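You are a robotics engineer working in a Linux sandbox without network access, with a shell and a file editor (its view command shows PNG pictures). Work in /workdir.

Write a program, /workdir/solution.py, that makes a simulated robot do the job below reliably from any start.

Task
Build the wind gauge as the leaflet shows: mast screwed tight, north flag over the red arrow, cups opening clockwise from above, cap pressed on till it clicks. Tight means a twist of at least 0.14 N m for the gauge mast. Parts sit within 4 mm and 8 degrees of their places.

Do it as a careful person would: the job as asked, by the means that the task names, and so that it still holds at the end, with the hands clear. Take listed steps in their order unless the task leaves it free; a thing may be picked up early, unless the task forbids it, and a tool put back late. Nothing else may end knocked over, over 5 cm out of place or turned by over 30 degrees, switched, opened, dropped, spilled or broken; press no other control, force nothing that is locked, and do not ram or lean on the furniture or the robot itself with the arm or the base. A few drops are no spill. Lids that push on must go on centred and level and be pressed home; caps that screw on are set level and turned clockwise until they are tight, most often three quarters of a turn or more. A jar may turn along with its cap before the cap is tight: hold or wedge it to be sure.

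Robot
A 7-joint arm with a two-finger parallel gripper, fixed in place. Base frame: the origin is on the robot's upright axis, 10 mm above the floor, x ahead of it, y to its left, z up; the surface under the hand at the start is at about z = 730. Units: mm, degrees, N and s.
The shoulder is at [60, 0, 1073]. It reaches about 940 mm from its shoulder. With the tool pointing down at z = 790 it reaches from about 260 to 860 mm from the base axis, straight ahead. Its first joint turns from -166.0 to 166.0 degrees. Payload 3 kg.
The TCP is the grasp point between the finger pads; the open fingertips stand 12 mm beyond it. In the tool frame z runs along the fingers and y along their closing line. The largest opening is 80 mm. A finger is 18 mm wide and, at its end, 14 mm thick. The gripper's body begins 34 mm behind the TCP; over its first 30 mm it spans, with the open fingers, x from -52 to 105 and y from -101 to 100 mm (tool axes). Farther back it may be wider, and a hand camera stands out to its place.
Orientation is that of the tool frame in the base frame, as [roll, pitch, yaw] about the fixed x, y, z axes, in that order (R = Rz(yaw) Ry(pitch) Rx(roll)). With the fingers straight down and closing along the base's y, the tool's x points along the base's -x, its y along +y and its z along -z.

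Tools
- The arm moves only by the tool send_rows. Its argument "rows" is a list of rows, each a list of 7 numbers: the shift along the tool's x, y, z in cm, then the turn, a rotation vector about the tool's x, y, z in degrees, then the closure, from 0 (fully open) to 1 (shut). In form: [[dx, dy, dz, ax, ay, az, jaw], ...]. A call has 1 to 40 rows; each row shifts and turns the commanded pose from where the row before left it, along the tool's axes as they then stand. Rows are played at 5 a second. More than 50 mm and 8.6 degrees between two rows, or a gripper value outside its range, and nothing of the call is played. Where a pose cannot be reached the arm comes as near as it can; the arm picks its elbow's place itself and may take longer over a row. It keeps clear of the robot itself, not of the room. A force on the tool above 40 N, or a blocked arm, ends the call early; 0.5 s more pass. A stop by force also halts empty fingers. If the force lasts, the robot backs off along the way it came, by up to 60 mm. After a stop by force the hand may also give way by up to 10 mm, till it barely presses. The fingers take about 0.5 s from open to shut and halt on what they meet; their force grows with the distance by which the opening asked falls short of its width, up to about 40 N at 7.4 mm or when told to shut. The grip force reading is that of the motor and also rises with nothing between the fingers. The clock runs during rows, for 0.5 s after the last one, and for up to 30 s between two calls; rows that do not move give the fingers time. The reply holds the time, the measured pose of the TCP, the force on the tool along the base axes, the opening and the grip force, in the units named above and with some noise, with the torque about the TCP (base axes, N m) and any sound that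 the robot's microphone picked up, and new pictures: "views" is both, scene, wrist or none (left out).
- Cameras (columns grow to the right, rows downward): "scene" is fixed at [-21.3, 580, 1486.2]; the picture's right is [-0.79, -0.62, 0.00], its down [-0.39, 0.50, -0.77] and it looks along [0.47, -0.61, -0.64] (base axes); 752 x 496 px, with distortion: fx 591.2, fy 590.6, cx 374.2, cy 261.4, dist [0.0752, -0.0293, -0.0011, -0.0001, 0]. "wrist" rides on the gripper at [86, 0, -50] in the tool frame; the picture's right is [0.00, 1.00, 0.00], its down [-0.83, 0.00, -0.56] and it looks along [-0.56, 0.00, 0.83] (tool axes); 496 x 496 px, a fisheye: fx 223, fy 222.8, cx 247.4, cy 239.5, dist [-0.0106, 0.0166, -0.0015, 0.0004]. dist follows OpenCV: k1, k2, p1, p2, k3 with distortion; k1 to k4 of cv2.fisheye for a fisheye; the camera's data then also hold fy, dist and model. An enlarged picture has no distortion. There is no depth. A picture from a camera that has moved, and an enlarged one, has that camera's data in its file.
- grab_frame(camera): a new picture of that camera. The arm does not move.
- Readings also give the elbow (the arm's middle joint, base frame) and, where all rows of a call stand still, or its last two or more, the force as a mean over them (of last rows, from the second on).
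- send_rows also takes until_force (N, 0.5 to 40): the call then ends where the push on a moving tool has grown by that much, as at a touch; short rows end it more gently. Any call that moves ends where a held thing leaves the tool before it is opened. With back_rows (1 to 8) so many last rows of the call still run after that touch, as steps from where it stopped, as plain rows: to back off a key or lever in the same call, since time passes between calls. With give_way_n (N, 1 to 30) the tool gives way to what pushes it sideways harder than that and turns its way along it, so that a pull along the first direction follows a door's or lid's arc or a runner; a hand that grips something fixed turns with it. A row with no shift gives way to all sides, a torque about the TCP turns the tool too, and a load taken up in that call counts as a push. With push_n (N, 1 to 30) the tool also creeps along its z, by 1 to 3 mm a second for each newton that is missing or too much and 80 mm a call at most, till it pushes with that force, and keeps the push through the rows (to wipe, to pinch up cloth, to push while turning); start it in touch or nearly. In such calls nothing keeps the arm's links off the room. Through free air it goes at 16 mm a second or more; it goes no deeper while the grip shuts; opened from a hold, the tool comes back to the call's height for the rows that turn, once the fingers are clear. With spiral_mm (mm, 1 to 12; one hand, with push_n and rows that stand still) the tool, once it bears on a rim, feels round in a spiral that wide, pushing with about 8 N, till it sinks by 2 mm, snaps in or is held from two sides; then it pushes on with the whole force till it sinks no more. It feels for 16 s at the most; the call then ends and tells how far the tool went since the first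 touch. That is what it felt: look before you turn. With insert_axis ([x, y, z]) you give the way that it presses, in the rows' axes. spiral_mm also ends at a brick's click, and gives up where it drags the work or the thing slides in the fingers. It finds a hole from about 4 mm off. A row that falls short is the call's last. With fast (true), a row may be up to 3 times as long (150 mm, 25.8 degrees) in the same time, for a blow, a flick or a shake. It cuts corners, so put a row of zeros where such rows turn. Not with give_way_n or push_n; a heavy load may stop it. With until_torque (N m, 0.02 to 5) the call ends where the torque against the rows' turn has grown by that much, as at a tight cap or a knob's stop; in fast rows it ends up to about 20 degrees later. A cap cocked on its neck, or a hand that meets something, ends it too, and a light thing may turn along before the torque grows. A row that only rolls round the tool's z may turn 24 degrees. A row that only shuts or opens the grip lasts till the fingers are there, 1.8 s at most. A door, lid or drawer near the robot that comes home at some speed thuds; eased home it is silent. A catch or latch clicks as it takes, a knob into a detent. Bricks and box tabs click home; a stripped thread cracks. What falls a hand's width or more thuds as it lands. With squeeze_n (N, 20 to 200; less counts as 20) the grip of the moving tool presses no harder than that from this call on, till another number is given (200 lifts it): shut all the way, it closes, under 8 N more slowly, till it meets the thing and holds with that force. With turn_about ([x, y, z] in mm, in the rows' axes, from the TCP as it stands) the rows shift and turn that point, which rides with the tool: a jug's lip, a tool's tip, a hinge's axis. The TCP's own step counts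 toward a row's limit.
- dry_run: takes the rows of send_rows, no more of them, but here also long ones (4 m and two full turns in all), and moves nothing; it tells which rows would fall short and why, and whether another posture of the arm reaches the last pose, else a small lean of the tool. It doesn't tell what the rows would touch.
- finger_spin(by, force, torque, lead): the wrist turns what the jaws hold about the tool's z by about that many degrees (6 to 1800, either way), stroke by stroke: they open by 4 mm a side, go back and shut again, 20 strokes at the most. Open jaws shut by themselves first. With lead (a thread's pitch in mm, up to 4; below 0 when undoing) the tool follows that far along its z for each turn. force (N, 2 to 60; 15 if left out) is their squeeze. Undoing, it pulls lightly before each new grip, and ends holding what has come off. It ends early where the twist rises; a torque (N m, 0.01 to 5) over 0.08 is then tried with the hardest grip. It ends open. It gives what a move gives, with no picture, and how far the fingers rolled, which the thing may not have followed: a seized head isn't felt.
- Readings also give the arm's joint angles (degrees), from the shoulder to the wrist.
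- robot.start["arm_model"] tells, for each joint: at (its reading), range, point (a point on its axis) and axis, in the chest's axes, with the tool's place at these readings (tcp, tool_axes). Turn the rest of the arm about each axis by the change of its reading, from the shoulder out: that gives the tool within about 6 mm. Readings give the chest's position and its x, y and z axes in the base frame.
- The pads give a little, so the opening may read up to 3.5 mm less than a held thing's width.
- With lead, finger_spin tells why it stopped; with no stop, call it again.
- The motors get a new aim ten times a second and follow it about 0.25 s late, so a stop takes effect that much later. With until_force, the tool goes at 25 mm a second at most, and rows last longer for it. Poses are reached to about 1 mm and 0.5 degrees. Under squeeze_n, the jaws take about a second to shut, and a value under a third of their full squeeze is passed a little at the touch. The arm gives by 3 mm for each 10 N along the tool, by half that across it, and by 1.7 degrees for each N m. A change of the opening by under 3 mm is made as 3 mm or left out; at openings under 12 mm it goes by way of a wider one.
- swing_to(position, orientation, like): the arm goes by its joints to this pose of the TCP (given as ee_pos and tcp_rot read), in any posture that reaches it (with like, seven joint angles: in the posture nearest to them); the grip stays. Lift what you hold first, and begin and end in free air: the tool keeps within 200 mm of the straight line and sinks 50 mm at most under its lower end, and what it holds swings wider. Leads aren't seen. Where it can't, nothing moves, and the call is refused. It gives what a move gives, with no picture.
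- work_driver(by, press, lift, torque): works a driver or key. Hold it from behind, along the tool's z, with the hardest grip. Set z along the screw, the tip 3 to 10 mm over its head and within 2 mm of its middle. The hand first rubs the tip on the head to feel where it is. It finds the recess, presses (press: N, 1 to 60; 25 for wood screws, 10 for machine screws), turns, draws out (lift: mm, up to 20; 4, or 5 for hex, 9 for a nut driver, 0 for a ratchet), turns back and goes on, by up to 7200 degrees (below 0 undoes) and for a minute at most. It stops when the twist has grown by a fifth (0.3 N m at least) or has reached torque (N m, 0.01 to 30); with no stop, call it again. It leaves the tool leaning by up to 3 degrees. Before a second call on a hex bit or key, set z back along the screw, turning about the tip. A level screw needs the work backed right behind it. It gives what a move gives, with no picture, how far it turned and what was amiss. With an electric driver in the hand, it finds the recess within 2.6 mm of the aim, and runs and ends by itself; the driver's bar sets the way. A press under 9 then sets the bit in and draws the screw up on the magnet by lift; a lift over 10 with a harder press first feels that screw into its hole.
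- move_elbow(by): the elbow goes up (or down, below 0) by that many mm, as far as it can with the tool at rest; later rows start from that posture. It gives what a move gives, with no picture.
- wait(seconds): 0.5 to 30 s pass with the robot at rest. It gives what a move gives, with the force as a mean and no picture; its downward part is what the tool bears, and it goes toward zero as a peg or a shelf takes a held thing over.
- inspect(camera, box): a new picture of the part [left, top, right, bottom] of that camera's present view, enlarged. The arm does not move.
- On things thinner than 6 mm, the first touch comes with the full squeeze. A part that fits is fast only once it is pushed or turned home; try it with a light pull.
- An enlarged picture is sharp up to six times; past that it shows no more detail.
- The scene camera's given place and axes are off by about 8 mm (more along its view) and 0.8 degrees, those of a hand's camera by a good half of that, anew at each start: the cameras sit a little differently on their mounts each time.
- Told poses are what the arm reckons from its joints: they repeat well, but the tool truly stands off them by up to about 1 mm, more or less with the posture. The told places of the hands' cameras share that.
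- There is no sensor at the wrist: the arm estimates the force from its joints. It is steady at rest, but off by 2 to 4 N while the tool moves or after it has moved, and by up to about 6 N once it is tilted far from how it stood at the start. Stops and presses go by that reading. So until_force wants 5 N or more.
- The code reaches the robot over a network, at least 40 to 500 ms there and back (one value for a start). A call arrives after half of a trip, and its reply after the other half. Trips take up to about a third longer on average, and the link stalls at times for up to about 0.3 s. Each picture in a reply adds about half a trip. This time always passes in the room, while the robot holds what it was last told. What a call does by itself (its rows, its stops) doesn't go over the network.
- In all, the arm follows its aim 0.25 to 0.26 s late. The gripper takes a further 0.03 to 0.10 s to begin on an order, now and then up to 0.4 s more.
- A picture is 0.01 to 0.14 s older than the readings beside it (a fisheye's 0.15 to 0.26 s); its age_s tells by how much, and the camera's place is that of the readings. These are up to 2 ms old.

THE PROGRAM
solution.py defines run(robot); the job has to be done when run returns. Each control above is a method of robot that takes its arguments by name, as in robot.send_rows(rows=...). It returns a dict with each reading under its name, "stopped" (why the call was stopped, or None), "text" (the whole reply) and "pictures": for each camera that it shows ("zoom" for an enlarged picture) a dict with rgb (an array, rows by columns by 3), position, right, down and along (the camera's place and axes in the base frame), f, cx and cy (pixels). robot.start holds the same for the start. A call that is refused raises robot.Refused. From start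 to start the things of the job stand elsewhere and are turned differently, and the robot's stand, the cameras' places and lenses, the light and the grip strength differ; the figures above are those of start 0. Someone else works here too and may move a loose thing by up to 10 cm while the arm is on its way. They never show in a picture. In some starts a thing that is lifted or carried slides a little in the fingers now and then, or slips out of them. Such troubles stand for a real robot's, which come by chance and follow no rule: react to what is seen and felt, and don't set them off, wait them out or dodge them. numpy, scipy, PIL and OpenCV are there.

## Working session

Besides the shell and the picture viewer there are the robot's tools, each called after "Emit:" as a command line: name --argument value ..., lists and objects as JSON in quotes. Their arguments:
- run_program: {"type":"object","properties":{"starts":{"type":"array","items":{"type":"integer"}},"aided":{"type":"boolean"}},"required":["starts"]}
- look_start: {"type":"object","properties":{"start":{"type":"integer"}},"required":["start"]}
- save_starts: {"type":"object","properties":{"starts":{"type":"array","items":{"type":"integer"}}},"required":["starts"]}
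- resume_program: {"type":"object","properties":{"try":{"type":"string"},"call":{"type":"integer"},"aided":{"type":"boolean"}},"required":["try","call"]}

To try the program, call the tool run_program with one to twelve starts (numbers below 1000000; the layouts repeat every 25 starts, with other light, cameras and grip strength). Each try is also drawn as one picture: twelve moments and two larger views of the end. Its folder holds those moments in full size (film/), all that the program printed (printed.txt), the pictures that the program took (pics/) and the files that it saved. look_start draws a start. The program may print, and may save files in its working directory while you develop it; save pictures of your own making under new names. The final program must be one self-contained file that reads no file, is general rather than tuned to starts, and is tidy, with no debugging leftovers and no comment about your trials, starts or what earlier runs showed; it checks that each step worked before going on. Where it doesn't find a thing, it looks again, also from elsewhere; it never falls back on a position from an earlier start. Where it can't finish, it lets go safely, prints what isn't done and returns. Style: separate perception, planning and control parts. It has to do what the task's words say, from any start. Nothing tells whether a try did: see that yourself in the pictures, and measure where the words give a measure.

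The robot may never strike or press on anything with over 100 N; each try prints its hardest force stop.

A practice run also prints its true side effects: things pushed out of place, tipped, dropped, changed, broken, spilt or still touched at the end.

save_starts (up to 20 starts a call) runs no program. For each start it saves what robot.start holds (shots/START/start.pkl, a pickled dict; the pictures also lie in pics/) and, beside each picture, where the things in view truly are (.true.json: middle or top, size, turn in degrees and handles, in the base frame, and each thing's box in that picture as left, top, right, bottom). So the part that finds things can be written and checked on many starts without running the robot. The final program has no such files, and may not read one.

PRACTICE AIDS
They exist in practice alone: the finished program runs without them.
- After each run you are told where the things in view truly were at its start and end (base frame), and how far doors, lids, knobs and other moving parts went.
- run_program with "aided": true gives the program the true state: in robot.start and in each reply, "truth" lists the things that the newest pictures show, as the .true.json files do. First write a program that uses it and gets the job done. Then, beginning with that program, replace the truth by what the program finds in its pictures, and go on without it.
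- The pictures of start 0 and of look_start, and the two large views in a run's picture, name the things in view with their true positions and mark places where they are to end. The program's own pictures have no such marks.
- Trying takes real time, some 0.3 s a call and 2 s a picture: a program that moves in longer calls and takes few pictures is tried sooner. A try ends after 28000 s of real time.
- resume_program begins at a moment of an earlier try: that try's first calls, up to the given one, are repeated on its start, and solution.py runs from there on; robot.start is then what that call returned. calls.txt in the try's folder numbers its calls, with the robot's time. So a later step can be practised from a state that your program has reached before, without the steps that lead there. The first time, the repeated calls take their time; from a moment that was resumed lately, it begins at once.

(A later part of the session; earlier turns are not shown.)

```bash
cd /workdir && cat src/44_planner.py
```

```text
# =============================================================================
# Planning: ways for the hand
# =============================================================================

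MARGIN, ARM_MARGIN = 0.8, 12.0
FREE_AIR = 20.0
PAD_MIDDLE, FINGERTIP = 3.0, 12.0
HEADROOM = 12.0


@dataclass
class Load:
    """The jaws' opening, and the shape that they hold with its pose in the tool frame."""
    opening: float
    shape: Shape = None
    held: np.ndarray = None

    def clearance(self, obstacles, tool, enough):
        least = obstacles.clearance(hand_shape(round(self.opening)), tool, enough)
        return least if self.shape is None else obstacles.clearance(self.shape, tool @ self.held, least)


@dataclass
class Approach:
    """Tool poses joined by straight lines, from free air to the work, and the posture at the first."""
    poses: list
    posture: np.ndarray


def way_out(tool):
    """The most upward direction along the pads' faces."""
    closing = tool[:3, 1]
    return unit(UP - closing[2] * closing)


class Router:
    """Finds ways from free air to the work, and swings through free air."""

    def __init__(self, kinematics, world):
        self.kinematics, self.world = kinematics, world
        self.refused = []

    def arm_room(self, obstacles, posture, enough):
        """By how much the forearm and the wrist exceed their margin, up to enough."""
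        (points,), (axes,), _ = self.kinematics.chain(posture)
        forearm = pose(points[5], np.c_[np.cross(axes[5], axes[4]), axes[5], axes[4]])
        wrist = pose(points[5], np.c_[np.cross(axes[6], axes[5]), -axes[5], axes[6]])
        return obstacles.clearance(WRIST, wrist, obstacles.clearance(FOREARM, forearm, enough + ARM_MARGIN)) - ARM_MARGIN

    def room(self, obstacles, postures, load):
        """The clearance of the arm, the hand and its load in each posture, up to FREE_AIR."""
        return (self.arm_room(obstacles, posture, load.clearance(obstacles, tool, FREE_AIR))
                for posture, tool in zip(np.atleast_2d(postures), self.kinematics.chain(postures)[2]))

    def is_free(self, obstacles, posture, load):
        return next(self.room(obstacles, posture, load)) > FREE_AIR - 0.01

    def follow(self, posture, tool):
        """The posture after a short straight move to this pose, or None where the arm can't follow."""
        (after,), (reached,) = self.kinematics.solve(tool, posture)
        return after if reached and np.abs(after - posture).max() < 30 else None

    def gate(self, tool, posture, load):
        """The nearest pose in free air that a straight move reaches, with its posture; or None."""
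        near, wide = self.world.obstacles(), self.world.obstacles(cluttered=True)
        inward = unit((self.kinematics.shoulder - tool[:3, 3]) * (1, 1, 0))
        outward = unit((tool[:3, 3] - self.world.tray[:3, 3]) * (1, 1, 0))
        least, least_for_arm = load.clearance(near, tool, 4.0) - 0.6, self.arm_room(near, posture, 0.0) - 2
        ways = [(way, posture) for way in unit([UP, UP - tool[:3, 2], -tool[:3, 2], 2 * UP + inward, UP + outward])]
        for length in np.arange(0, 330, 8.0):
            open_ways = []
            for way, posture in ways:
                T = shift(*way * length) @ tool
                posture = self.follow(posture, T) if load.clearance(near, T, 4.0) >= least else None
                if posture is not None and self.arm_room(near, posture, 0.0) >= least_for_arm:
                    if self.is_free(wide, posture, load):
                        return T, posture
                    open_ways.append((way, posture))
            ways = open_ways
        return None

    def approach(self, tool, posture, lift, load):
        """The way to a tool pose that ends with a move against the vector lift, or None."""
        hover = shift(*lift) @ tool
        obstacles = self.world.obstacles()
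        for share in np.linspace(0, 1, 4):
            posture = self.follow(posture, shift(*lift * share) @ tool)
            if posture is None or self.arm_room(obstacles, posture, 0.0) < -2:
                return None
        gate = self.gate(hover, posture, load)
        return gate and Approach([gate[0], hover, tool], gate[1])

    def raised(self, posture):
        """Postures with the tool higher up and nearer to the robot."""
        tool = self.kinematics.tool_at(posture)
        inward = (self.kinematics.shoulder - tool[:3, 3]) * (1, 1, 0)
        pull = unit(inward) * np.clip(np.linalg.norm(inward) - 480, -60, 150)
        targets = [shift(*UP * rise + share * pull) @ tool for rise in (50, 120, 200, 280) for share in (0, 1)]
        postures, reached = self.kinematics.solve(np.array(targets), [posture] * len(targets))
        return list(postures[reached])

    def swings(self, start, end, load):
        """The postures through which the arm best swings from start to end, or None. A load is kept over the tray."""
        obstacles = self.world.obstacles(cluttered=True)
        least = min(14.0, *(room - 1 for room in self.room(obstacles, [start, end], load)))
        nodes = [start, end] + self.raised(start) + self.raised(end) + self.raised((start + end) / 2)

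        @functools.lru_cache(maxsize=None)
        def is_clear(a, b):
            if any(np.abs(nodes[a] - first).max() < 6 and np.abs(nodes[b] - last).max() < 15 for first, last in self.refused):
                return False
            distance, angle = gap(self.kinematics.tool_at(nodes[a]), self.kinematics.tool_at(nodes[b]))
            count = int(max(distance / 15 + angle / 6, np.abs(nodes[a] - nodes[b]).max() / 4)) + 3
            return all(room >= least for room in self.room(obstacles, np.linspace(nodes[a], nodes[b], count), load))

        @functools.lru_cache(maxsize=None)
        def cost(a, b):
            effort = 25 + np.linalg.norm((nodes[a] - nodes[b]) * JOINT_EFFORT)
            if load.shape is None:
                return effort
            places = apply(inverse(self.world.tray), self.kinematics.chain(np.linspace(nodes[a], nodes[b], 7))[2][:, :3, 3])
            return effort * (1 + np.maximum(TRAY_FRONT + 60 - places[:, 1], 0).mean() / 30)

        paths = [(0, *stops, 1) for count in range(3) for stops in itertools.permutations(range(2, len(nodes)), count)]
        for path in sorted(paths, key=lambda path: sum(map(cost, path, path[1:]))):
            if all(is_clear(a, b) for a, b in zip(path, path[1:])):
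                return [nodes[k] for k in path[1:]]
        return None

    def viewpoints(self, point, distance, sights, mount, start, load):
        """Postures in free air from which the wrist camera sees the point, the best first.

        sights holds (direction of sight, cost) pairs; mount is the camera's pose in the tool frame.
        """
        obstacles = self.world.obstacles(cluttered=True)
        tools, costs = [], []
        for sight, cost in sights:
            for bearing in heading(point - self.kinematics.shoulder) + np.arange(0, 360, 90):
                across = unit(np.cross(sight, turn("z", bearing)[:3, 0]))
                camera = pose(point - distance * sight, np.c_[np.cross(across, sight), across, sight])
                tools.append(camera @ turn("y", 20) @ shift(*-mount[:3, 3]))
                costs.append(cost)
        options = [(cost + self.kinematics.strain(found[0])[0] + np.linalg.norm((found[0] - start) * JOINT_EFFORT) / 100, found[0])
                   for cost, found in zip(costs, self.kinematics.postures(tools)) if len(found)]
        for _, posture in sorted(options, key=lambda option: option[0]):
            if self.is_free(obstacles, posture, load):
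                yield posture


# =============================================================================
# Planning: grips, and transfers of a part from where it lies to where it belongs
# =============================================================================

@dataclass
class Grip:
    """How the hand takes a part: the tool's pose in the part's frame, and the opening on the way there."""
    hold: Hold
    tool: np.ndarray
    opening: float
    cost: float


@dataclass
class Goal:
    """A pose for a part, reached straight down from lift mm above; without a seat, it is on the tray."""
    pose: np.ndarray
    lift: float
    cost: float = 0.0
    seat: Seat = None


@dataclass
class Transfer:
    part: Part
    grip: Grip
    goal: Goal
    cost: float
    way_in: Approach = None


def release_opening(hold):
    return float(np.clip(hold.width + 8, 13, 80))


def seat_goals(kind, seats, cost=0.0):
    return [Goal(seat.pose @ shift(z=drop) @ twin, seat.depth - drop + HEADROOM, cost + drop / 20, seat)
            for seat in seats for twin in kind.twins() for drop in seat.drops]


def parking_goals(poses, costs=itertools.repeat(0.0)):
    """A part that lay askew may have to be let go a little above the tray."""
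    return [Goal(shift(z=drop) @ T, 20, cost + drop / 3) for T, cost in zip(poses, costs) for drop in (0.6, 2, 4, 7, 11)]


def bite(points):
    """How far inside the pads' outline these points of the tool frame lie."""
    return np.minimum(9 - np.abs(points[:, 0]), np.minimum(points[:, 2] + 5.3, FINGERTIP - points[:, 2]))


class Planner:
    """Chooses grips that suit both ends of a transfer."""
    LEANS = range(-80, 81, 5)

    def __init__(self, router):
        self.router, self.kinematics, self.world = router, router.kinematics, router.world
        self.shunned = []

    def grips(self, kind, T, obstacles):
        """The grips on a part at this pose that leave the hand clear of the obstacles."""
        own = apply(T, kind.shape.cloud)
        grips = []
        for hold, flip in itertools.product(kind.holds, (1, -1)):
            frame = T @ hold.frame
            closing, out = flip * frame[:3, 1], way_out(frame)
            if abs(closing[2]) > 0.8:
                continue
            axes = np.c_[np.cross(closing, -out), closing, -out]
            for lean, (x, z, cost) in itertools.product(self.LEANS, hold.anchors):
                tool = pose(apply(frame, (x, 0, z)), axes) @ turn("y", lean) @ shift(z=-PAD_MIDDLE)
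                if not self.kinematics.may_reach(tool):
                    continue
                for spare, penalty in ((12, 0), (6, 0.7)):
                    opening = max(hold.width + spare, 13.0)
                    clear = self._backed_off(tool, out, opening, obstacles)
                    weakness = None if clear is None else self._weakness(hold, frame, clear, own)
                    if weakness is not None:
                        overhang = max(np.linalg.norm((own.mean(axis=0) - clear[:3, 3])[:2]) - 28, 0)
                        grips.append(Grip(hold, inverse(T) @ clear, opening, cost + penalty + weakness + abs(lean) / 50 + overhang / 25))
                        break
        return grips

    def rough_grips(self, kind, T, obstacles):
        """Level grips across a part's bulk in all directions, which do to move it to a better place."""
        own = apply(T, kind.shape.cloud)
        middle = own.mean(axis=0)
        inward = unit((self.kinematics.shoulder - middle) * (1, 1, 0))
        points = [(middle, 0), ((middle + T[:3, 3]) / 2, 0), (middle + 7 * inward, 2), (middle + 13 * inward, 5)]
        grips = []
        for (point, cost), yaw, lean in itertools.product(points, range(0, 360, 8), range(-20, 61, 8)):
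            tool = shift(*point) @ turn("z", yaw) @ UPSIDE_DOWN @ turn("y", lean) @ shift(z=-PAD_MIDDLE)
            local = apply(inverse(tool), own)
            across = np.r_[local[np.abs(local[:, 0]) < 11, 1], 0]
            tool, opening = tool @ shift(y=(across.min() + across.max()) / 2), np.ptp(across) + 10
            tool = self._backed_off(tool, UP, opening, obstacles) if opening <= 80 and self.kinematics.may_reach(tool) else None
            if tool is not None:
                local = apply(inverse(tool), own)
                caught = np.sum(bite(local) > 0.5)
                if caught >= 12 and hand_shape(round(opening)).distance(local).min() > MARGIN:
                    hold = Hold(inverse(T) @ tool, np.ptp(across), squeeze=LIGHT_SQUEEZE)
                    grips.append(Grip(hold, hold.frame, opening, 3 + cost + 60 / caught + abs(lean) / 50))
        return grips

    @staticmethod
    def _backed_off(tool, out, opening, obstacles):
        """The tool's pose drawn back just far enough to clear the obstacles, or None."""
        back = 0.0
        for _ in range(6):
            T = shift(*out * back) @ tool
            lack = MARGIN - obstacles.clearance(hand_shape(round(opening)), T, MARGIN)
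            if lack < 0.05:
                return T
            back += lack / out[2]
            if back > 16:
                break
        return None

    @staticmethod
    def _weakness(hold, frame, tool, own):
        """The cost of a small touch between the pads and the part; None where the hand can't hold it so."""
        back = inverse(tool)
        points = apply(back @ frame, np.insert(hold.patch, 1, 0, axis=1))
        depths = bite(points)
        size = np.linalg.norm(np.ptp(points[depths > 0], axis=0)) if depths.max() > 1.5 else 0
        if size < 2.5 or hand_shape(round(hold.width) + 3).distance(apply(back, own)).min() < 0.3:
            return None
        return 12 / size + 2 / depths.max()

    def _ease(self, tools, openings, obstacles, lifts, margin=MARGIN - 0.2):
        """For each tool pose how hard it is to work there; None where it can't be done."""
        results = [None] * len(tools)
        tight = {}
        for k, (tool, opening, moves) in enumerate(zip(tools, openings, lifts)):
            if tool[2, 2] < -0.08 - 0.04 * margin and self.kinematics.may_reach(tool):
                hand = hand_shape(round(opening))
                if obstacles.clearance(hand, tool, MARGIN) > margin:
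                    steps = [shift(*move * share) @ tool for move in moves
                             for share in np.linspace(0, 1, int(np.linalg.norm(move) / 8) + 2)[1:]]
                    least = min(obstacles.clearance(hand, T, 4.0) for T in steps)
                    setbacks = sum(np.all(np.less(gap(tool, T), (25, 22))) for T in self.shunned)
                    if least > margin and setbacks < 3:
                        tight[k] = (4 - least) / 3 + 2 * setbacks
        for k, found in zip(tight, self.kinematics.postures([tools[k] for k in tight])):
            for posture in found:
                room = self.router.arm_room(obstacles, posture, 20.0)
                if room > margin:
                    results[k] = tight[k] + (20 - room) / 20 + self.kinematics.strain(posture)[0]
                    break
        return results

    def _reachable(self, grips, T, obstacles):
        tools = [T @ grip.tool for grip in grips]
        eases = self._ease(tools, [grip.opening for grip in grips], obstacles, [[30 * way_out(tool)] for tool in tools])
        return sorted((replace(grip, cost=grip.cost + ease) for grip, ease in zip(grips, eases) if ease is not None),
                      key=lambda grip: grip.cost)

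    def picks(self, part, rough=False):
        """The grips with which the arm can take the part, the best first."""
        obstacles = self.world.obstacles(without=(part,))
        grips = (self.rough_grips if rough else self.grips)(part.kind, part.pose, obstacles)
        return self._reachable(grips, part.pose, obstacles)

    def placements(self, part, grips, goals, enough=12, **options):
        """Transfers that bring the part to a goal with one of the grips, the best first."""
        obstacles = self.world.obstacles(without=(part,))
        pairs = sorted((Transfer(part, grip, goal, grip.cost + goal.cost) for grip in grips for goal in goals), key=lambda t: t.cost)
        found = []
        for first in range(0, min(len(pairs), 20000), 200):
            batch = pairs[first:first + 200]
            if len(found) >= enough and found[enough - 1].cost < batch[0].cost + 0.5:
                break
            tools = [t.goal.pose @ t.grip.tool for t in batch]
            eases = self._ease(tools, [release_opening(t.grip.hold) for t in batch], obstacles,
                               [[t.goal.lift * UP, 25 * way_out(tool)] for t, tool in zip(batch, tools)], **options)
            found += [replace(t, cost=t.cost + ease) for t, ease in zip(batch, eases) if ease is not None]
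            found.sort(key=lambda t: t.cost)
        return found

    def way_to_pick(self, part, grip):
        tool = part.pose @ grip.tool
        return self.way(tool, 30 * way_out(tool), Load(grip.opening))

    def way_to_place(self, transfer):
        load = Load(transfer.grip.hold.width, transfer.part.kind.shape, inverse(transfer.grip.tool))
        with self.world.supposing(transfer.part):
            return self.way(transfer.goal.pose @ transfer.grip.tool, transfer.goal.lift * UP, load)

    def way(self, tool, lift, load):
        ways = (self.router.approach(tool, posture, lift, load) for posture in self.kinematics.postures([tool])[0])
        return next(filter(None, ways), None)

    def _ways_down(self, tools, opening):
        """The ways down to these poses of the empty hand, the easiest first."""
        eases = self._ease(tools, [opening] * len(tools), self.world.obstacles(), [[30 * UP]] * len(tools))
        ranked = sorted((ease, k) for k, ease in enumerate(eases) if ease is not None)
        return filter(None, (self.way(tools[k], 30 * UP, Load(opening)) for _, k in ranked))

    def ways_from_above(self, T, opening):
        """Ways for the empty hand to a pose's origin, pointing down its z."""
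        return self._ways_down([T @ turn("z", yaw) @ UPSIDE_DOWN for yaw in range(0, 360, 15)], opening)

    def ways_from_aside(self, T, opening, sweep):
        """Ways for the pads to either side of a pose's origin, from which the hand can sweep clockwise about its z."""
        obstacles = self.world.obstacles()

        def arc(tool):
            return [T @ turn("z", -angle) @ inverse(T) @ tool for angle in np.linspace(0, sweep, 5)]

        def arm_follows(way):
            posture, (gate, _, tool) = way.posture, way.poses
            for step in [shift(*(gate - tool)[:3, 3] * share) @ tool for share in np.linspace(1, 0, 8)] + arc(tool):
                posture = self.router.follow(posture, step)
                if posture is None or self.router.arm_room(obstacles, posture, 0.0) < -2:
                    return False
            return True

        tools = [T @ turn("z", yaw) @ UPSIDE_DOWN @ turn("y", lean) @ shift(z=-PAD_MIDDLE)
                 for yaw in range(0, 360, 2) for lean in (-60, -55, 80)]
        tools = [tool for tool in tools if all(Load(opening).clearance(obstacles, step, 2.0) > 1.5 for step in arc(tool))]
        return filter(arm_follows, self._ways_down(tools, opening))

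    def direct(self, part, grips, goals):
        """The best transfer of the part to one of the goals, or None."""
        ways = {}
        for transfer in self.placements(part, grips, goals)[:40]:
            if id(transfer.grip) not in ways:
                ways[id(transfer.grip)] = self.way_to_pick(part, transfer.grip)
            transfer.way_in = ways[id(transfer.grip)]
            if transfer.way_in and self.way_to_place(transfer):
                return transfer
        return None

    def free_spots(self, part, count=7):
        """Clear places on the tray for the part, the handiest first."""
        spots = apply(self.world.tray, [(x, y, 0) for x in range(-400, 401, 20) for y in range(-170, 81, 20)])
        points = np.concatenate(self.world.obstacles(without=(part,)).clouds)
        tall = np.r_[points[points[:, 2] > self.world.tray[2, 3] + 35], apply(self.world.base.pose, circle(100, 0))]
        room = cKDTree(np.r_[points, tall][:, :2]).query(spots[:, :2])[0] - part.kind.shape.radius
        elbow_room = cKDTree(tall[:, :2]).query(spots[:, :2])[0]
        reach = np.linalg.norm((spots - self.kinematics.shoulder)[:, :2], axis=1)
        merit = np.minimum(room, 40) / 20 + np.minimum(elbow_room, 150) / 50 - np.abs(reach - 500) / 120
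        chosen = []
        for k in np.argsort(-merit):
            if room[k] > 8 and len(chosen) < count and all(np.linalg.norm(spots[k] - other) > 70 for other in chosen):
                chosen.append(spots[k])
        return chosen

    def parking_poses(self, part, rest):
        """The part's poses at free places and in various directions, for one way of resting."""
        return [set_down(part.kind.shape, turn("z", yaw) @ rest, spot) for spot in self.free_spots(part) for yaw in range(0, 360, 30)]

    @staticmethod
    def tray_rests(kind):
        return [rest for rest in kind.rests if not kind.has_tenon or rest[2, 2] < 0.5] or kind.falls

    def staged(self, part, grips, goals):
        """The best transfer to a free place from which another grip brings the part to a goal, or None."""
        obstacles = self.world.obstacles(without=(part,))
        ground = Obstacles(obstacles.blocks, obstacles.clouds[-1:])
        poses, costs = [], []
        for family in filter(None, (self.parking_poses(part, rest) for rest in self.tray_rests(part.kind) if grips)):
            finals = {}
            for transfer in self.placements(part, self.grips(part.kind, family[0], ground), goals, enough=30)[:40]:
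                if len(finals) < 12 and id(transfer.grip) not in finals and self.way_to_place(transfer):
                    finals[id(transfer.grip)] = replace(transfer.grip, cost=transfer.cost)
            for T in family:
                reachable = self._reachable(list(finals.values()), T, obstacles)
                if reachable:
                    cost = reachable[0].cost + 1.5 / len(reachable)
                    poses += [T] + [T @ teeter for teeter in part.kind.teeters]
                    costs += [cost] + [cost + 3] * len(part.kind.teeters)
        return self.direct(part, thinned(np.array(grips), 40), parking_goals(poses, costs))

    def aside(self, part, stands=()):
        """The best transfer to one of the stands or to any other free place, or None."""
        def elsewhere(rests):
            poses = [T for rest in rests for T in self.parking_poses(part, rest)
                     if np.linalg.norm(apply(T, part.kind.shape.middle) - part.middle) > 60]
            return parking_goals(poses, np.linspace(0, 2, len(poses)))

        grips = thinned(np.array(self.picks(part)), 40)
        transfer = self.direct(part, grips, seat_goals(part.kind, stands)) if part.kind.has_tenon else None
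        if transfer or part.seat:
            return transfer
        return (self.direct(part, grips, elsewhere(self.tray_rests(part.kind)))
                or self.direct(part, self.picks(part, rough=True)[:40], elsewhere([pose(axes=part.pose[:3, :3])])))

    def toward(self, part, goals):
        """The next transfer on the part's way to a goal, or None. Where no one grip does, it is first laid down elsewhere."""
        grips = self.picks(part)
        return self.direct(part, grips, goals) or self.staged(part, grips, goals) or (self.aside(part) if len(grips) < 15 else None)
```

```bash
cd /workdir && cat src/20_kit.py src/46_leaflet.py
```

```text
# =============================================================================
# The kit: shapes of the parts, and the ways in which they rest and are held
# =============================================================================
# Heights are counted from the tray, on the mast's axis.

BOSS_TOP, SQUARE_TOP, STUD_TOP = 50.2, 64.0, 74.1
ARM_HEIGHT, HUB_HEIGHT, TENON = 14.0, 18.0, 13.1
MAST_FOOT, MAST_LENGTH = 47.0, 164.4
THREAD_LENGTH, THREAD_PITCH = 5.0, 1.25
BEARING_HEIGHT, SLEEVE_HEIGHT, CAP_HEIGHT = 10.0, 58.0, 20.0
CUP_RADIUS, CUP_CENTRE = 29.0, 38.0
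BEARING_LEVEL = SQUARE_TOP + MAST_FOOT
BOOM_LEVEL = BEARING_LEVEL + BEARING_HEIGHT
SLEEVE_LEVEL = BOOM_LEVEL + HUB_HEIGHT
ROTOR_LEVEL = SLEEVE_LEVEL + SLEEVE_HEIGHT
MAST_TOP = SQUARE_TOP + MAST_LENGTH
CAP_LEVEL = MAST_TOP - 9.4
CROSS_REACH, BOOM_REACH, ROTOR_REACH = 75.0, 65.0, 70.0
CUP_AXIS = shift(z=CUP_CENTRE) @ turn("x", -90)
ARROW = Mark([(62.15, 0, 14.5), (29.9, 20.1, 14.5), (29.9, -20.1, 14.5)], UP, "red", depth=2.0)
LIGHT_SQUEEZE, FULL_SQUEEZE = 20.0, 200.0
# The snug twist marks the end of the mast's thread. With the tightening squeeze the pads slip
# on its foot at about 0.2 N m, which is tight and does the thread no harm.
SNUG_TWIST, TIGHTENING_SQUEEZE = 0.085, 30.0


def span(width):
    return -width / 2, width / 2


def base_shape():
    return Shape([box(span(129.35), span(129.35), (0.2, 13.4), "slate"),
                  lathe([(15, 13.4), (15, BOSS_TOP)]),
                  box(span(15.6), span(15.6), (BOSS_TOP, SQUARE_TOP)),
                  lathe([(3.95, SQUARE_TOP), (3.95, STUD_TOP - 1.5), (3, STUD_TOP)])], [ARROW], 2.0)


def spoke_turns(count):
    return [turn("z", 360 * k / count) for k in range(count)]


def spoked_shape(count, slot_radius, hub, hole, paint):
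    """A hub with arms that each end in a slot."""
    arm = box((9, slot_radius + 9), span(12.1), (0, ARM_HEIGHT), paint)
    marks = [Mark(hole(hub.corners[:, 2].max()), UP), Mark(hole(0), -UP)]
    for T in spoke_turns(count):
        marks += [Mark(rectangle(10.45, 4.45, z, slot_radius), normal).moved(T)
                  for z, normal in ((ARM_HEIGHT, UP), (0, -UP))]
    return Shape([hub] + [arm.moved(T) for T in spoke_turns(count)], marks, 2.0)


def spinner_shape(count, slot_radius, paint):
    return spoked_shape(count, slot_radius, lathe([(12, 0), (12, HUB_HEIGHT)], paint), lambda z: circle(4.2, z), paint)


def tube_shape(radius, height, paint):
    marks = [Mark(circle(4.25, height), UP), Mark(circle(4.25, 0), -UP)]
    return Shape([lathe([(radius - 0.5, 0), (radius, 0.5), (radius, height - 0.5), (radius - 0.5, height)], paint)], marks, 1.5)


def footed_shape(solids, marks=()):
    """A part on a wooden foot, whose tenon points down from the origin."""
    tenon = Solid(rectangle(10.1, 4, 0) + rectangle(10.1, 4, 3 - TENON) + rectangle(7.7, 1.6, -TENON), "wood")
    return Shape([box(span(19.8), span(11.5), (0, 9.8), "wood"), tenon, *solids], marks, 1.5)


def flag_shape(paint):
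    letter = [(x, 0, z) for x, z in ((-8, 13), (8, 13), (8, 35), (-8, 35))]
    return footed_shape([box(span(32), span(1.6), (8, 40), paint)], [Mark(letter, (0, 1, 0), outlined=False, depth=1.0)])


def cup_shape():
    """The cup opens toward -y."""
    return footed_shape([lathe([(CUP_RADIUS, -9.6), (CUP_RADIUS, 6.1)], "red", 40).moved(CUP_AXIS),
                         lathe([(CUP_RADIUS - 1.2, 6.1), (21.5, 11.6)], "steel", 40).moved(CUP_AXIS),
                         lathe([(CUP_RADIUS - 0.3, -9.7), (CUP_RADIUS - 0.3, -9.0)], "steel", 40).moved(CUP_AXIS)])


@dataclass
class Hold:
    """Two opposite sides of a part that the pads can take.

    The pads close along the frame's y. In its x-z plane, patch is where they may
    touch, and each anchor is a place for their middle: (x, z, cost).
    A rough hold has no patch: the part settles between the pads as it will.
    """
    frame: np.ndarray
    width: float
    patch: np.ndarray = None
    anchors: list = ()
    squeeze: float = FULL_SQUEEZE

    @property
    def is_rough(self):
        return self.patch is None


def patch(xs, zs):
    return np.array(list(itertools.product(*(np.arange(low, high + 0.01, 0.5 if xs[0] == xs[1] else 2) for low, high in (xs, zs)))))


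def arm_holds(count, length):
    anchors = [(x, 7, 0.5) for x in np.linspace(28, length - 9, 4)]
    return [Hold(T, 12.0, patch((16, length), (0, ARM_HEIGHT)), anchors) for T in spoke_turns(count)]


def round_holds(radius, heights, anchors, frame=np.eye(4)):
    return [Hold(frame @ turn("z", angle), 2 * radius, patch((0, 0), heights), [(0, z, cost) for z, cost in anchors])
            for angle in range(0, 180, 15)]


def foot_holds():
    return [Hold(turn("z", 90), 20.0, patch((-5, 5), (0, 8)), [(0, -2.5, 1.0)]),
            Hold(turn("z", 90), 10.0, patch((-2, 2), (-10, 0)), [(0, -10.5, 2.0)])]


@dataclass(eq=False)
class Kind:
    """A kind of part.

    It looks the same after a turn of period degrees about its z; 0 stands for round.
    rests are the ways in which it usually lies, falls those after a tumble.
    Let go in one of its teeters, it drops back into its rest.
    """
    name: str
    shape: Shape
    period: float
    holds: list = ()
    rests: tuple = (np.eye(4),)
    falls: tuple = ()
    teeters: tuple = ()

    def twins(self, step=30):
        """The turns that leave the part looking the same."""
        return [turn("z", angle) for angle in np.arange(0, 360, self.period or step)]

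    @property
    def has_tenon(self):
        return self.shape.low[2] < -1


def flag_kind(name, paint):
    edges = Hold(turn("z", 90), 32.0, patch((0, 0), (8, 40)), [(0, z, 0.5) for z in (13, 18, 24, 30, 35)], LIGHT_SQUEEZE)
    faces = Hold(np.eye(4), 1.6, patch((-16, 16), (12, 40)), [(0, 30, 0)])
    return Kind(name + " flag", flag_shape(paint), 180, [edges, faces, *foot_holds()], (turn("x", 100), np.eye(4)))


def vane_kind(name, outline, paint, anchors):
    faces = Hold(np.eye(4), 1.6, patch((-8, 22), (14, 32)), anchors)
    beside_sheet = [(side * x, z, 1.0) for side in (1, -1) for x in (10.5, 12, 13.5) for z in (8, 10.5, 13)]
    half_foot = Hold(turn("z", 90), 20.0, patch((-5, 5), (1, 9)), beside_sheet)
    return Kind(name, footed_shape([sheet(outline, 1.6, paint)]), 360, [faces, half_foot, *foot_holds()],
                falls=(turn("x", 97), turn("x", -97)))


ON_SIDE, UPSIDE_DOWN = turn("x", 90), turn("x", 180)
BASE = Kind("base", base_shape(), 360)
CROSS = Kind("compass cross",
             spoked_shape(4, CROSS_REACH, box(span(30), span(30), (0, ARM_HEIGHT), "white"),
                          lambda z: rectangle(16.6, 16.6, z), "white"), 90,
             [Hold(turn("z", angle), 42.4, patch((0, 0), (0, ARM_HEIGHT)), [(0, 7, 0)]) for angle in (45, 135)]
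             + arm_holds(4, CROSS_REACH + 9))
BOOM = Kind("vane boom", spinner_shape(2, BOOM_REACH, "blue"), 180, arm_holds(2, BOOM_REACH + 9), falls=(UPSIDE_DOWN,))
ROTOR = Kind("three-armed rotor", spinner_shape(3, ROTOR_REACH, "black"), 120, arm_holds(3, ROTOR_REACH + 9),
             falls=(UPSIDE_DOWN,))
BEARING = Kind("brass bearing", tube_shape(11, BEARING_HEIGHT, "brass"), 0,
               round_holds(11, (0, BEARING_HEIGHT), [(5, 0)]), falls=(ON_SIDE,))
SLEEVE = Kind("spacer sleeve", tube_shape(8, SLEEVE_HEIGHT, "pale"), 0,
              round_holds(8, (0, SLEEVE_HEIGHT), [(57, 0), (50, 0)]), falls=(ON_SIDE,))
CAP = Kind("mast cap",
           Shape([lathe([(8.5, 0), (9, 0.5), (9, 16), (5, CAP_HEIGHT)], "green")], [Mark(circle(4.1, 0), -UP)], 1.5), 0,
           round_holds(9, (0, 16), [(10, 0), (15, 0), (18, 0)]), falls=(ON_SIDE, UPSIDE_DOWN),
           teeters=tuple(shift(z=3) @ turn(axis, angle) for axis in "xy" for angle in (-20, 20)))
MAST = Kind("gauge mast", Shape([lathe([(10, 0), (10, MAST_FOOT)], sides=12),
                                 lathe([(4, MAST_FOOT), (4, MAST_LENGTH - 3), (2.7, MAST_LENGTH)])], spacing=2.0), 0,
            round_holds(4, (MAST_FOOT, MAST_LENGTH - 3), [(MAST_LENGTH - 20, 0), (MAST_FOOT + 15, 1.5)]),
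            falls=(turn("x", 93),))
TAIL = vane_kind("vane tail", [(-12, 8), (45, 8), (55, 50), (15, 50), (-12, 22)], "orange", [(11, 23, 0)])
POINTER = vane_kind("vane pointer", [(-10, 6), (40, 24), (-10, 42)], "black", [(1, 24, 0)])
FLAGS = [flag_kind(*pair) for pair in (("north", "red"), ("east", "yellow"), ("south", "green"), ("west", "purple"))]
NORTH, EAST, SOUTH, WEST = FLAGS
CUP = Kind("wind cup", cup_shape(), 360,
           round_holds(CUP_RADIUS, (-9.6, 6.1), [(-2, 0)], CUP_AXIS) + foot_holds(), (ON_SIDE, turn("x", -90), np.eye(4)))
SPINNERS = (BOOM, ROTOR)
KINDS = [CROSS, BOOM, ROTOR, MAST, TAIL, POINTER, CUP, CUP, CUP, *FLAGS, SLEEVE, CAP, BEARING]

# The tray that carries the base, in the base's frame: x is north, the rim is on the side of +y.
TABLE_LEVEL, TRAY_FRONT = -9.0, -210.0
HOLDERS = ([shift(165 + 72 * k, -45) for k in range(4)] + [shift(180 + 95 * k, 55) for k in range(3)]
           + [shift(210, -144), shift(330, -144)])
HOLDER = Kind("holder", Shape([box(span(18), span(12), (0, ARM_HEIGHT))], [Mark(rectangle(10.45, 4.45, ARM_HEIGHT), UP)], 1.5), 180)
MAST_RING = shift(100, -150)
FITTINGS = [(Shape([box(span(109), (114, 120), (0, 12))], spacing=3.0), shift(109 * (k - 3.5))) for k in range(8)]
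FITTINGS += [(Shape([lathe([(3, 0), (3, 20)], sides=8)], spacing=2.0), shift(-160, -105)),
             (Shape([lathe([(18, 0), (18, 20.5)], sides=16)], spacing=2.0), MAST_RING)]
GROUND = [box(span(872), (TRAY_FRONT, 120), (-60, 0)), box(span(1200), (-255, 600), (-90, TABLE_LEVEL))]
# Beyond the bench's end and behind the work there are other things, which the hand stays away from.
KEEP_OUT = [box((600, 900), (-900, 900), (-100, 900)), box(span(1300), (215, 700), (-100, 45)),
            box((270, 430), (180, 700), (-100, 45))]
LEAFLET = Kind("leaflet", Shape([box(span(420), (0, 1), (0, 302), "white").moved(turn("x", -29))], spacing=6.0), 360)
LEAFLET_BULK = Shape([Solid([(x, y, z) for x in span(424) for y, z in ((-2, -2), (146, 266), (250, -2))])], spacing=6.0)
LEAFLET_NEAREST = shift(0, 125, TABLE_LEVEL)
# Loose parts may be anywhere in this layer, so the hand only moves slowly in it.
CLUTTER = box(span(1200), (-255, 600), (-90, 55))


# =============================================================================
# Planning: the steps of the leaflet
# =============================================================================

class Assembly:
    """Which part goes where, in the leaflet's order.

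    A lying flag has to be brought in from the side, past an empty arm of the cross. So the
    south flag goes in last, from above, and is stood up in a holder while that can still be done.
    """

    def __init__(self, planner):
        self.planner, self.world = planner, planner.world
        base, cross, mast, boom, rotor = self.world.base, *map(self.world.part, (CROSS, MAST, BOOM, ROTOR))

        def on_mast(level, yaw=0.0, **more):
            return [Seat(mast, shift(z=level - SQUARE_TOP) @ turn("z", yaw), MAST_TOP - level, **more)]

        self.compass = {flag: slot(cross, -90 * k, CROSS_REACH) for k, flag in enumerate(FLAGS)}
        self.racks = [slot(holder) for holder in self.world.holders]
        vane_slots = [slot(boom, angle, reach) for angle in (0, 180) for reach in (BOOM_REACH, -BOOM_REACH)]
        self.stands = {**dict.fromkeys(FLAGS, list(self.compass.values())), POINTER: vane_slots, TAIL: vane_slots}
        seats = {CROSS: [Seat(base, shift(z=BOSS_TOP), SQUARE_TOP - BOSS_TOP)],
                 MAST: [Seat(base, shift(z=SQUARE_TOP), STUD_TOP - SQUARE_TOP, (THREAD_LENGTH,), THREAD_LENGTH)],
                 **{flag: [self.compass[flag]] for flag in (NORTH, WEST, EAST, SOUTH)},
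                 BEARING: on_mast(BEARING_LEVEL, drops=tuple(range(0, 49, 8))),
                 BOOM: on_mast(BOOM_LEVEL),
                 POINTER: [vane_slots[2]],
                 TAIL: [vane_slots[0]],
                 SLEEVE: on_mast(SLEEVE_LEVEL, drops=(0, 6, 12, 20)),
                 ROTOR: on_mast(ROTOR_LEVEL, yaw=90),
                 CUP: [slot(rotor, angle, ROTOR_REACH) for angle in (0, 120, 240)],
                 CAP: on_mast(CAP_LEVEL, drops=(2, 4), proud=2)}
        self.cleared = set()
        self.steps = {part: seats[kind] for kind in seats for part in self.world.parts if part.kind is kind}

    def seats(self, part):
        """The seats that are left for this part."""
        taken = [other.seat for other in self.world.parts if other.mounted and other is not part]
        return [seat for seat in self.steps[part] if seat not in taken]

    def _roomy(self, part, seats):
        """Those of the seats in which the part would touch nothing else."""
        def room(seat):
            obstacles = self.world.obstacles(without=(part, seat.carrier))
            return min(obstacles.clearance(part.kind.shape, seat.pose @ shift(z=4) @ twin, 4) for twin in part.kind.twins())

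        return [seat for seat in seats if room(seat) >= 4]

    def free_racks(self, part):
        """The three free holders that are farthest from the other loose flags."""
        flags = [other.middle for other in self.world.loose_parts() if other.kind in FLAGS and other is not part]
        return sorted(self._roomy(part, self.racks),
                      key=lambda seat: -min((np.linalg.norm(seat.pose[:3, 3] - flag) for flag in flags), default=0))[:3]

    def _toward(self, part, seats):
        """The next transfer of the part toward one of the seats; on the way it may be stood in another slot."""
        stands = [seat for seat in self.stands.get(part.kind, ()) if seat not in (*seats, part.seat)]
        if part.kind.has_tenon and part.seat not in self.racks:
            stands += [seat for seat in self.racks if seat not in seats]
        return self.planner.toward(part, seat_goals(part.kind, seats) + seat_goals(part.kind, self._roomy(part, stands), cost=3.0))

    def next_transfer(self, part, seats):
        return self._toward(part, seats) or self.make_room(part, seats)

    def aside(self, part):
        """A transfer that takes the part out of the way. What stands in a holder only goes to another."""
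        part.seat = part.seat or next((seat for seat in self.racks if seat.holds(part)), None)
        return self.planner.aside(part, [seat for seat in self.free_racks(part) if seat is not part.seat])

    def make_room(self, part, seats):
        """The transfer that takes away the neighbour which is most in the part's way, or None. None is taken twice."""
        def hindrance(other):
            corners = apply(other.pose, other.kind.shape.corners)
            distances = cdist(corners[:, :2], [part.middle[:2], seats[0].pose[:2, 3]]).min(axis=1)
            return np.max(2 * (corners[:, 2] - self.world.tray[2, 3]) - distances)

        def blocks(other):
            with self.world.supposing(other):
                return self._toward(part, seats) is not None

        loose = [other for other in self.world.loose_parts() if other is not part and (other, part) not in self.cleared]
        loose = sorted(loose, key=hindrance, reverse=True)[:5]
        flags = [other for other in map(self.world.part, (EAST, WEST)) if other.mounted and part.kind in FLAGS]
        nearest = [other for other in loose[:2] if hindrance(other) > -60]
        return next(filter(None, map(self.aside, itertools.chain(filter(blocks, flags + loose), nearest))), None)

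    def hemmed_in(self):
        """The parts that lie so near the base that the growing gauge would keep the hand from them."""
        parts = []
        with self.world.supposing():
            for k, (part, seats) in enumerate(self.steps.items()):
                if part.pose is not None and np.linalg.norm((part.middle - self.world.base.middle)[:2]) < 330:
                    if len(self.planner.picks(part)) < 25:
                        parts.append(part)
                part.pose = seats[k % len(seats)].pose
        return parts
```

```bash
cd /workdir && cat src/52_scout.py src/60_job.py
```

```text
# =============================================================================
# Control: looking for things
# =============================================================================

BENCH_LEVEL = 745.0
SPOT_SPACING = 50


def grid_of_spots(half_length, half_width):
    return np.array([(x, y, 0) for x in range(-half_length, half_length + 1, SPOT_SPACING)
                     for y in range(-half_width, half_width + 1, SPOT_SPACING)])


def find_base(arm, cameras, kinematics):
    """The base's rough pose, from the scene camera or else from the wrist camera swept over the bench."""
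    def views():
        yield cameras.scene()
        start = arm.joints
        for swing in (0, 30, 60, -30):
            posture = start + (swing, 0, 0, -15, 0, 15, 0)
            arm.swing(kinematics.tool_at(posture), posture)
            arm.settle()
            yield cameras.wrist(apply(arm.tool, (-50, 0, 330)), 300)
            yield cameras.scene()

    for view in views():
        fits = search(BASE, [view], red_spots(view, BENCH_LEVEL), 55)
        if fits and fits[0][0] > 0.45:
            return upright(fits[0][1])
    raise Setback("the base is nowhere to be seen")


class Scout:
    """Moves the wrist camera about and keeps the world up to date."""

    def __init__(self, mover, cameras):
        self.mover, self.cameras = mover, cameras
        self.arm, self.router, self.world = mover.arm, mover.router, mover.router.world
        self.mistaken = []

    def picture(self, point, radius, without=()):
        """A view from where the hand is, in which the hand and the other known things are accounted for."""
        view = self.cameras.wrist(point, radius)
        view.blockers.append((hand_outline(round(self.arm.opening)), self.arm.tool))
        for shape, T in self.world.bodies(without):
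            view.account_for(shape, T)
        return view

    def sights(self, point, pitch, bearing=0.0, loose=False):
        """Lines of sight near the one that leans by pitch, toward a bearing counted from the arm's; with their costs."""
        outward = heading(point - self.router.kinematics.shoulder)

        def sight(lean, way):
            return (turn("z", outward + way) @ turn("y", -lean))[:3, 2] * -1

        wanted = sight(pitch, bearing)
        others = [sight(lean, way) for lean in range(12, 65, 12) for way in range(0, 360, 30)]
        return [(s, angle_between(s, wanted) / 12) for s in [wanted] + others if loose or angle_between(s, wanted) < 35]

    def look(self, point, radius, distance, sights, without=()):
        """A view of the ball about the point along one of the sights, or None if the arm reaches none."""
        self.mover.withdraw()
        for farther in (1, 1.2):
            postures = self.router.viewpoints(point, distance * farther, sights, self.cameras.mount, self.arm.joints, self.mover.load)
            for posture in itertools.islice(postures, 4):
                with contextlib.suppress(NoWay):
                    self.mover.travel(posture)
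                    self.arm.settle()
                    return self.picture(point, radius, without)
        return None

    def views_of(self, part, T, pitch, radius, count, without=()):
        """Views of a part at this pose from well apart, in which little hides it."""
        shape = part.kind.shape
        point, marks = apply(T, shape.middle), apply(T, thinned(shape.skin, 30))
        others = [(other, inverse(P)) for other, P in self.world.bodies((part,))
                  if np.linalg.norm((apply(P, other.middle) - point)[:2]) < 250 and apply(P, other.corners)[:, 2].max() > point[2] + 8]

        def hidden_share(sight):
            hidden = [other.hides(apply(back, point - 300 * sight), apply(back, marks)) for other, back in others]
            return np.any(hidden, axis=0).mean()

        sights = [(s, abs(angle_between(s, -UP) - pitch) / 15 + 5 * hidden_share(s)) for s, _ in self.sights(point, pitch, loose=True)]
        views = []
        for _ in range(count):
            view = self.look(point, radius, 290, sorted(sights, key=lambda s: s[1])[:36], (part, *without))
            if view is not None:
                views.append(view)
                sights = [(s, cost) for s, cost in sights if angle_between(s, point - view.eye) > 27]
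        return views

    def measure_base(self):
        """Finds the base's exact pose and, with it, how the wrist camera truly sits."""
        point = apply(self.world.tray, (0, 0, 30))
        view = self.look(point, 150, 400, self.sights(point, 20))
        fits = search(BASE, [self._bare(view)], [self.world.tray[:3, 3]], 70) if view else []
        if not fits or fits[0][0] < LIKELY:
            raise Setback("the base is not where the first look showed it")
        self.world.lay_out(upright(fits[0][1]))
        point = apply(self.world.tray, (0, 0, 30))
        self.arm.set_opening(44)
        views, pad_views = [], []
        for pitch, bearing in ((45, 0), (42, 70), (25, 140), (25, -140), (42, -70)):
            view = self.look(point, 92, 300, self.sights(point, pitch, bearing))
            if view:
                views.append(self._bare(view))
                pad_views.append((self.cameras.wrist(self.arm.tool[:3, 3], 45), self.arm.tool, self.arm.opening))
        result = calibrate(views, self.world.tray, pad_views)
        if result is None:
            raise Setback("the views of the base don't agree")
        self.cameras.error = result[0]
        self.world.lay_out(result[1])
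        for view in views: view.camera = view.told @ result[0]  # dev
        show("base", views, BASE.shape, self.world.tray, to_vector(self.cameras.error))  # dev

    @staticmethod
    def _bare(view):
        """The view with only the hand accounted for."""
        del view.blockers[1:]
        return view

    def measure_leaflet(self):
        point = apply(self.world.tray, (0, 260, 100))
        view = self.look(point, 300, 480, self.sights(point, 45))
        self.world.leaflet = view and locate_leaflet(view, self.world.tray)
        show("leaflet", [view], LEAFLET.shape, self.world.leaflet)  # dev

    def _likelihood(self, part):
        """A function that tells how likely a pose is for the part.

        The part has to be on the bench, in nothing else and not where it was sought in vain.
        It is seldom far off the tray, and it seldom hovers or stands on edge with nothing to prop it.
        """
        shape, others = part.kind.shape, self.world.bodies((part,))
        barred = [spot for kind, spot in self.mistaken if kind is part.kind]
        barred += [apply(P, shape.middle) for other, P in others if other is shape]

        def likelihood(T):
            points, middle = apply(T, thinned(shape.skin, 100)), apply(T, shape.middle)
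            lowest = apply(T, shape.corners)[:, 2].min() - self.world.tray[2, 3]
            gaps = np.array([other.distance(apply(inverse(P), points)) for other, P in others])
            possible = (TABLE_LEVEL - 12 < lowest < MAST_TOP and np.mean(gaps < -1.5, axis=1).max() < 0.3
                        and all(np.linalg.norm(spot - middle) > 15 for spot in barred))
            is_odd = gaps.min() > 3 and (lowest > 8 or part.kind.has_tenon and abs(T[2, 1]) < 0.4)
            off_tray = GROUND[0].distance(apply(inverse(self.world.tray), [middle]) * (1, 1, 0))[0]
            return possible * (0.65 if is_odd else 1) * np.clip(1.1 - off_tray / 400, 0.75, 1)

        return likelihood

    def _take_stock(self, parts, views, spots):
        """Finds the parts in wide views, one after the other; returns those whose places are in doubt."""
        last_poses = [[] if part.pose is None else [part.pose] for part in parts]
        for part in parts:
            part.pose = part.seat = None
        for view in views if self.world.leaflet is not None else ():
            view.account_for(LEAFLET.shape, self.world.leaflet)
        doubtful = []
        for part, last in zip(parts, last_poses):
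            guesses = homes(part.kind, self.world.tray) + last
            score, T = locate(part.kind, views, guesses, spots, 0.72 * SPOT_SPACING, self._likelihood(part))
            log("stock", part.kind.name, round(score, 2), T)  # dev
            if score > LIKELY:
                part.pose = T
                for view in views:
                    view.account_for(part.kind.shape, T)
            if score < CERTAIN + 0.04:
                doubtful.append(part)
        show_all("stock", views, self.world)  # dev
        return doubtful

    def survey(self, pitch=0):
        """Looks over the whole bench for all the loose parts; returns those whose places are in doubt."""
        loose = [part for part in self.world.parts if not part.mounted and part is not self.mover.part]
        points = apply(self.world.tray, [(x, -25, 10) for x in range(-380, 381, 190)])
        views = [self.look(point, 235, 430, self.sights(point, pitch), loose) for point in points[::-1]]
        spots = apply(self.world.tray, grid_of_spots(580, 225))
        return self._take_stock(loose, [view for view in views if view], spots)

    def look_around(self, point):
        """Looks for the loose parts near a point, and for those that are lost."""
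        loose = [part for part in self.world.parts if not part.mounted and part is not self.mover.part
                 and (part.pose is None or np.linalg.norm((part.middle - point)[:2]) < 130)]
        point = np.r_[point[:2], self.world.tray[2, 3]]
        view = self.look(point, 190, 400, self.sights(point, 0), loose)
        if view:
            self._take_stock(loose, [view], point + grid_of_spots(125, 125))

    def examine(self, part):
        """Measures a loose part from near by; tells whether it is where it was thought to be."""
        views = self.views_of(part, part.pose, 25, max(70, part.kind.shape.radius + 20), 2)
        spot = np.r_[part.middle[:2], self.world.tray[2, 3]]
        score, T = locate(part.kind, views, [part.pose], [spot], 30, self._likelihood(part))
        show("examine " + part.kind.name, views, part.kind.shape, T, score)  # dev
        part.pose = T if score > SURE - 0.08 else None
        return part.pose is not None

    def measure(self, part, least=LIKELY, pitch=40):
        """Measures a part that sits in a seat or carries one; tells whether it is there."""
        kind = part.kind
        views = self.views_of(part, part.pose, pitch, max(45, kind.shape.radius + 15), 2)
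        if part.seat:
            score, T = locate_seated(kind, part.pose, views, np.r_[-3, 3:part.seat.depth:3])
        else:
            score, T = locate_standing(kind, part.pose, views)
        if not kind.period:
            T = T @ turn("z", heading((inverse(T) @ part.pose)[:3, 0]))
        show("measure " + kind.name, views, kind.shape, T, score, to_vector(inverse(part.pose) @ T))  # dev
        if score > least:
            self.world.move(part, T)
        return score > least

    def measure_carrier(self, carrier):
        """Measures a carrier; where it isn't clearly seen, the base may have been moved with all that is on it."""
        if self.measure(carrier, SURE - 0.05):
            return
        base = self.world.base
        views = self.views_of(base, base.pose, 35, 190, 2, [part for part in self.world.parts if part.seat])
        fits = search(BASE, views, [base.pose[:3, 3]], 110)
        if fits and fits[0][0] > LIKELY and np.any(np.greater(gap(fits[0][1], base.pose), (8, 4))):
            self.world.move(base, upright(fits[0][1]))
        self.measure(base)
        if not self.measure(carrier, pitch=28):
            raise Setback(f"the {carrier.kind.name} is not where it was")

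    def is_seated(self, part):
        """Whether a part sits in its seat. A look that says no is checked from elsewhere."""
        expected = part.pose
        for pitch in (40, 58):
            self.world.move(part, expected)
            if self.measure(part, pitch=pitch) and part.seat.holds(part, loosely=True):
                return True
        return False

    def sight_from_above(self, part, point):
        """Corrects a part's pose by a look at the point where the hand is about to take it."""
        shape = part.kind.shape
        self.arm.settle()
        view = self.picture(point, min(shape.radius + 25, 60), (part,))
        score, T = locate_below(part.kind, part.pose, view)
        show("hover " + part.kind.name, [view], shape, T, score, to_vector(inverse(part.pose) @ T))  # dev
        if score < LIKELY - 0.05:
            raise Setback(f"the {part.kind.name} is no longer where it lay")
        part.pose = T

    def sight_carrier(self, carrier, view):
        """Corrects a carrier's pose by the view from the hand's place over its seat."""
        kind = carrier.kind
        freedom = (0.5, 0.5, 0.2, 1, 1, 3) if kind in SPINNERS else (0.6, 0.6, 0.2, 0.01, 0.01, 0.3)

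        def fitted(yaw):
            T = fit_pose(kind.shape, carrier.pose @ turn("z", yaw), views, (2.5, 1.5, 0.8, 0.5), freedom, pose(carrier.pose[:3, 3]))
            return support(kind.shape, T, views), T

        views = [view] + ([self.picture(carrier.pose[:3, 3], kind.shape.radius + 5)] if kind in SPINNERS else [])
        for view in views:
            view.blockers = [(other, T) for other, T in view.blockers if T is not carrier.pose]
            view.blockers.append((self.mover.part.kind.shape, self.arm.tool @ self.mover.held))
        score, T = fitted(0)
        if score < SURE and kind in SPINNERS:
            other = max((fitted(wrap(yaw, kind.period)) for yaw in range(0, kind.period, 3)), key=lambda fit: fit[0])
            score, T = other if other[0] > score + 0.08 else (score, T)
        show("carrier " + kind.name, views, kind.shape, T, score, to_vector(inverse(carrier.pose) @ T))  # dev
        if score > LIKELY:
            self.world.move(carrier, T)

    def pin_down(self, part):
        """Makes sure of a part's pose. One that has left its seat unseen is sought there again the next time."""
        seat = part.seat
        if seat:
            self.measure_carrier(seat.carrier)
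            if self.is_seated(part):
                return
        part.seat = None
        if not self._track_down(part):
            part.seat, part.pose = seat, seat and seat.pose
            raise Setback(f"the {part.kind.name} is nowhere to be seen")

    def _track_down(self, part):
        """Looks ever more widely for a loose part; tells whether it is found."""
        last = None if part.pose is None else part.middle
        if last is not None and self.examine(part):
            return True
        searches = [functools.partial(self.look_around, last)] * (last is not None)
        for widen in searches + [self.survey, functools.partial(self.survey, 30)]:
            widen()
            if part.pose is not None:
                spot = part.middle
                if self.examine(part):
                    return True
                self.mistaken = [*self.mistaken[-8:], (part.kind, spot)]
        return False


# =============================================================================
# The job
# =============================================================================

class Job:
    MOST_MOVES = 16

    def __init__(self, robot):
        arm = Arm(robot)
        cameras, kinematics = Cameras(robot, arm), Kinematics(robot.start)
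        self.world = World(find_base(arm, cameras, kinematics))
        router = Router(kinematics, self.world)
        self.mover, self.planner = Mover(arm, router), Planner(router)
        self.assembly = Assembly(self.planner)
        self.scout = Scout(self.mover, cameras)
        self.handler = Handler(self.mover, self.scout, self.planner)
        self.knocks = 0

    def persist(self, step, tries):
        """Repeats a step until it tells that it is done; tells whether it did. Knocks hint at a thing that was overlooked."""
        for _ in range(tries):
            try:
                if self.knocks >= 3:
                    self.knocks = 0
                    self.take_stock(pitch=25)
                if step():
                    return True
            except Setback as setback:
                print(f"Setback: {setback}.")
                self.knocks += isinstance(setback, Knock)
                self.handler.let_go()
        return False

    def get_bearings(self):
        self.scout.measure_base()
        self.scout.measure_leaflet()
        self.take_stock()
        dump(self.world, self.planner)  # dev
        return True

    def take_stock(self, pitch=0):
        for part in self.scout.survey(pitch):
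            with contextlib.suppress(Setback):
                self.scout.pin_down(part)

    def carry_out(self, transfer):
        log("PLAN", describe(transfer))  # dev
        if transfer.goal.seat:
            self.scout.measure_carrier(transfer.goal.seat.carrier)
        self.handler.carry_out(transfer)

    def set_aside(self, part):
        self.scout.pin_down(part)
        transfer = self.assembly.aside(part)
        if transfer:
            self.carry_out(transfer)
        return True

    def advance(self, part, seats):
        """Makes the next move on a measured part's way to one of the seats."""
        dump(self.world, self.planner)  # dev
        measured = [part]
        while (transfer := self.assembly.next_transfer(part, seats)) and transfer.part not in measured:
            self.scout.pin_down(transfer.part)
            measured.append(transfer.part)
        if transfer is None:
            self.scout.look_around(part.middle)
            self.assembly.cleared.clear()
            self.planner.shunned.clear()
            raise Setback(f"the hand has no way to take the {part.kind.name}")
        self.carry_out(transfer)
        self.assembly.cleared.add((transfer.part, part))

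    def stand_up(self, flag):
        """Works toward having the flag stand in a holder; tells whether it does."""
        self.scout.pin_down(flag)
        if any(seat.holds(flag) for seat in self.assembly.racks + self.assembly.seats(flag)):
            return True
        self.advance(flag, self.assembly.free_racks(flag) or self.assembly.seats(flag))
        return False

    def mount(self, part):
        """Works toward having the part fast in its seat; tells whether it is."""
        self.scout.pin_down(part)
        seats = self.assembly.seats(part)
        seat = next((seat for seat in seats if seat.holds(part, loosely=True)), None)
        if seat is None:
            self.advance(part, seats)
            return False
        if part.seat is not seat:
            part.pose, part.seat = seat.aligned(part), seat
        fasten = {MAST: self.handler.screw_tight, CAP: self.handler.press_home}.get(part.kind)
        if fasten:
            fasten(part)
            self.scout.measure_carrier(seat.carrier)
            self.scout.measure(part)
        part.mounted = seat.holds(part)
        log("MOUNTED", part.kind.name, part.mounted, seat.misfit(part))  # dev
        return part.mounted

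    def assemble(self):
        """Takes the leaflet's steps that are still open, in their order; tells whether all are done."""
        last_flag = self.world.part(SOUTH)
        for _ in range(2 * len(KINDS)):
            part = next((part for part in self.assembly.steps if not part.mounted), None)
            if part is None:
                return True
            if part.kind is NORTH and not last_flag.mounted:
                self.persist(functools.partial(self.stand_up, last_flag), self.MOST_MOVES)
            if not self.persist(functools.partial(self.mount, part), self.MOST_MOVES):
                break
        return False

    def inspect(self):
        """Looks whether the parts that stand in slots have stayed there; tells whether all have."""
        self.scout.measure(self.world.base)
        for carrier in map(self.world.part, (CROSS, BOOM, ROTOR)):
            self.scout.measure(carrier)
            for part in self.world.parts:
                if part.seat.carrier is carrier:
                    part.mounted = self.scout.is_seated(part)
                    log("FINAL", part.kind.name, part.mounted, part.seat.misfit(part))  # dev
        return all(part.mounted for part in self.world.parts)

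    def build(self):
        if self.persist(self.get_bearings, 3):
            for part in self.assembly.hemmed_in():
                self.persist(functools.partial(self.set_aside, part), 4)
            self.persist(lambda: not self.assemble() or self.inspect(), 3)
        with contextlib.suppress(Setback):
            self.mover.withdraw()
        return [part.kind.name for part in self.assembly.steps if not part.mounted]


def run(robot):
    robot = Logged(robot)  # dev
    try:
        missing = Job(robot).build()
    except Setback as setback:
        print(f"Not done: {setback}, so nothing is built.")
    else:
        print("Not done: " + ", ".join(missing) + "." if missing else "The wind gauge is built.")
```

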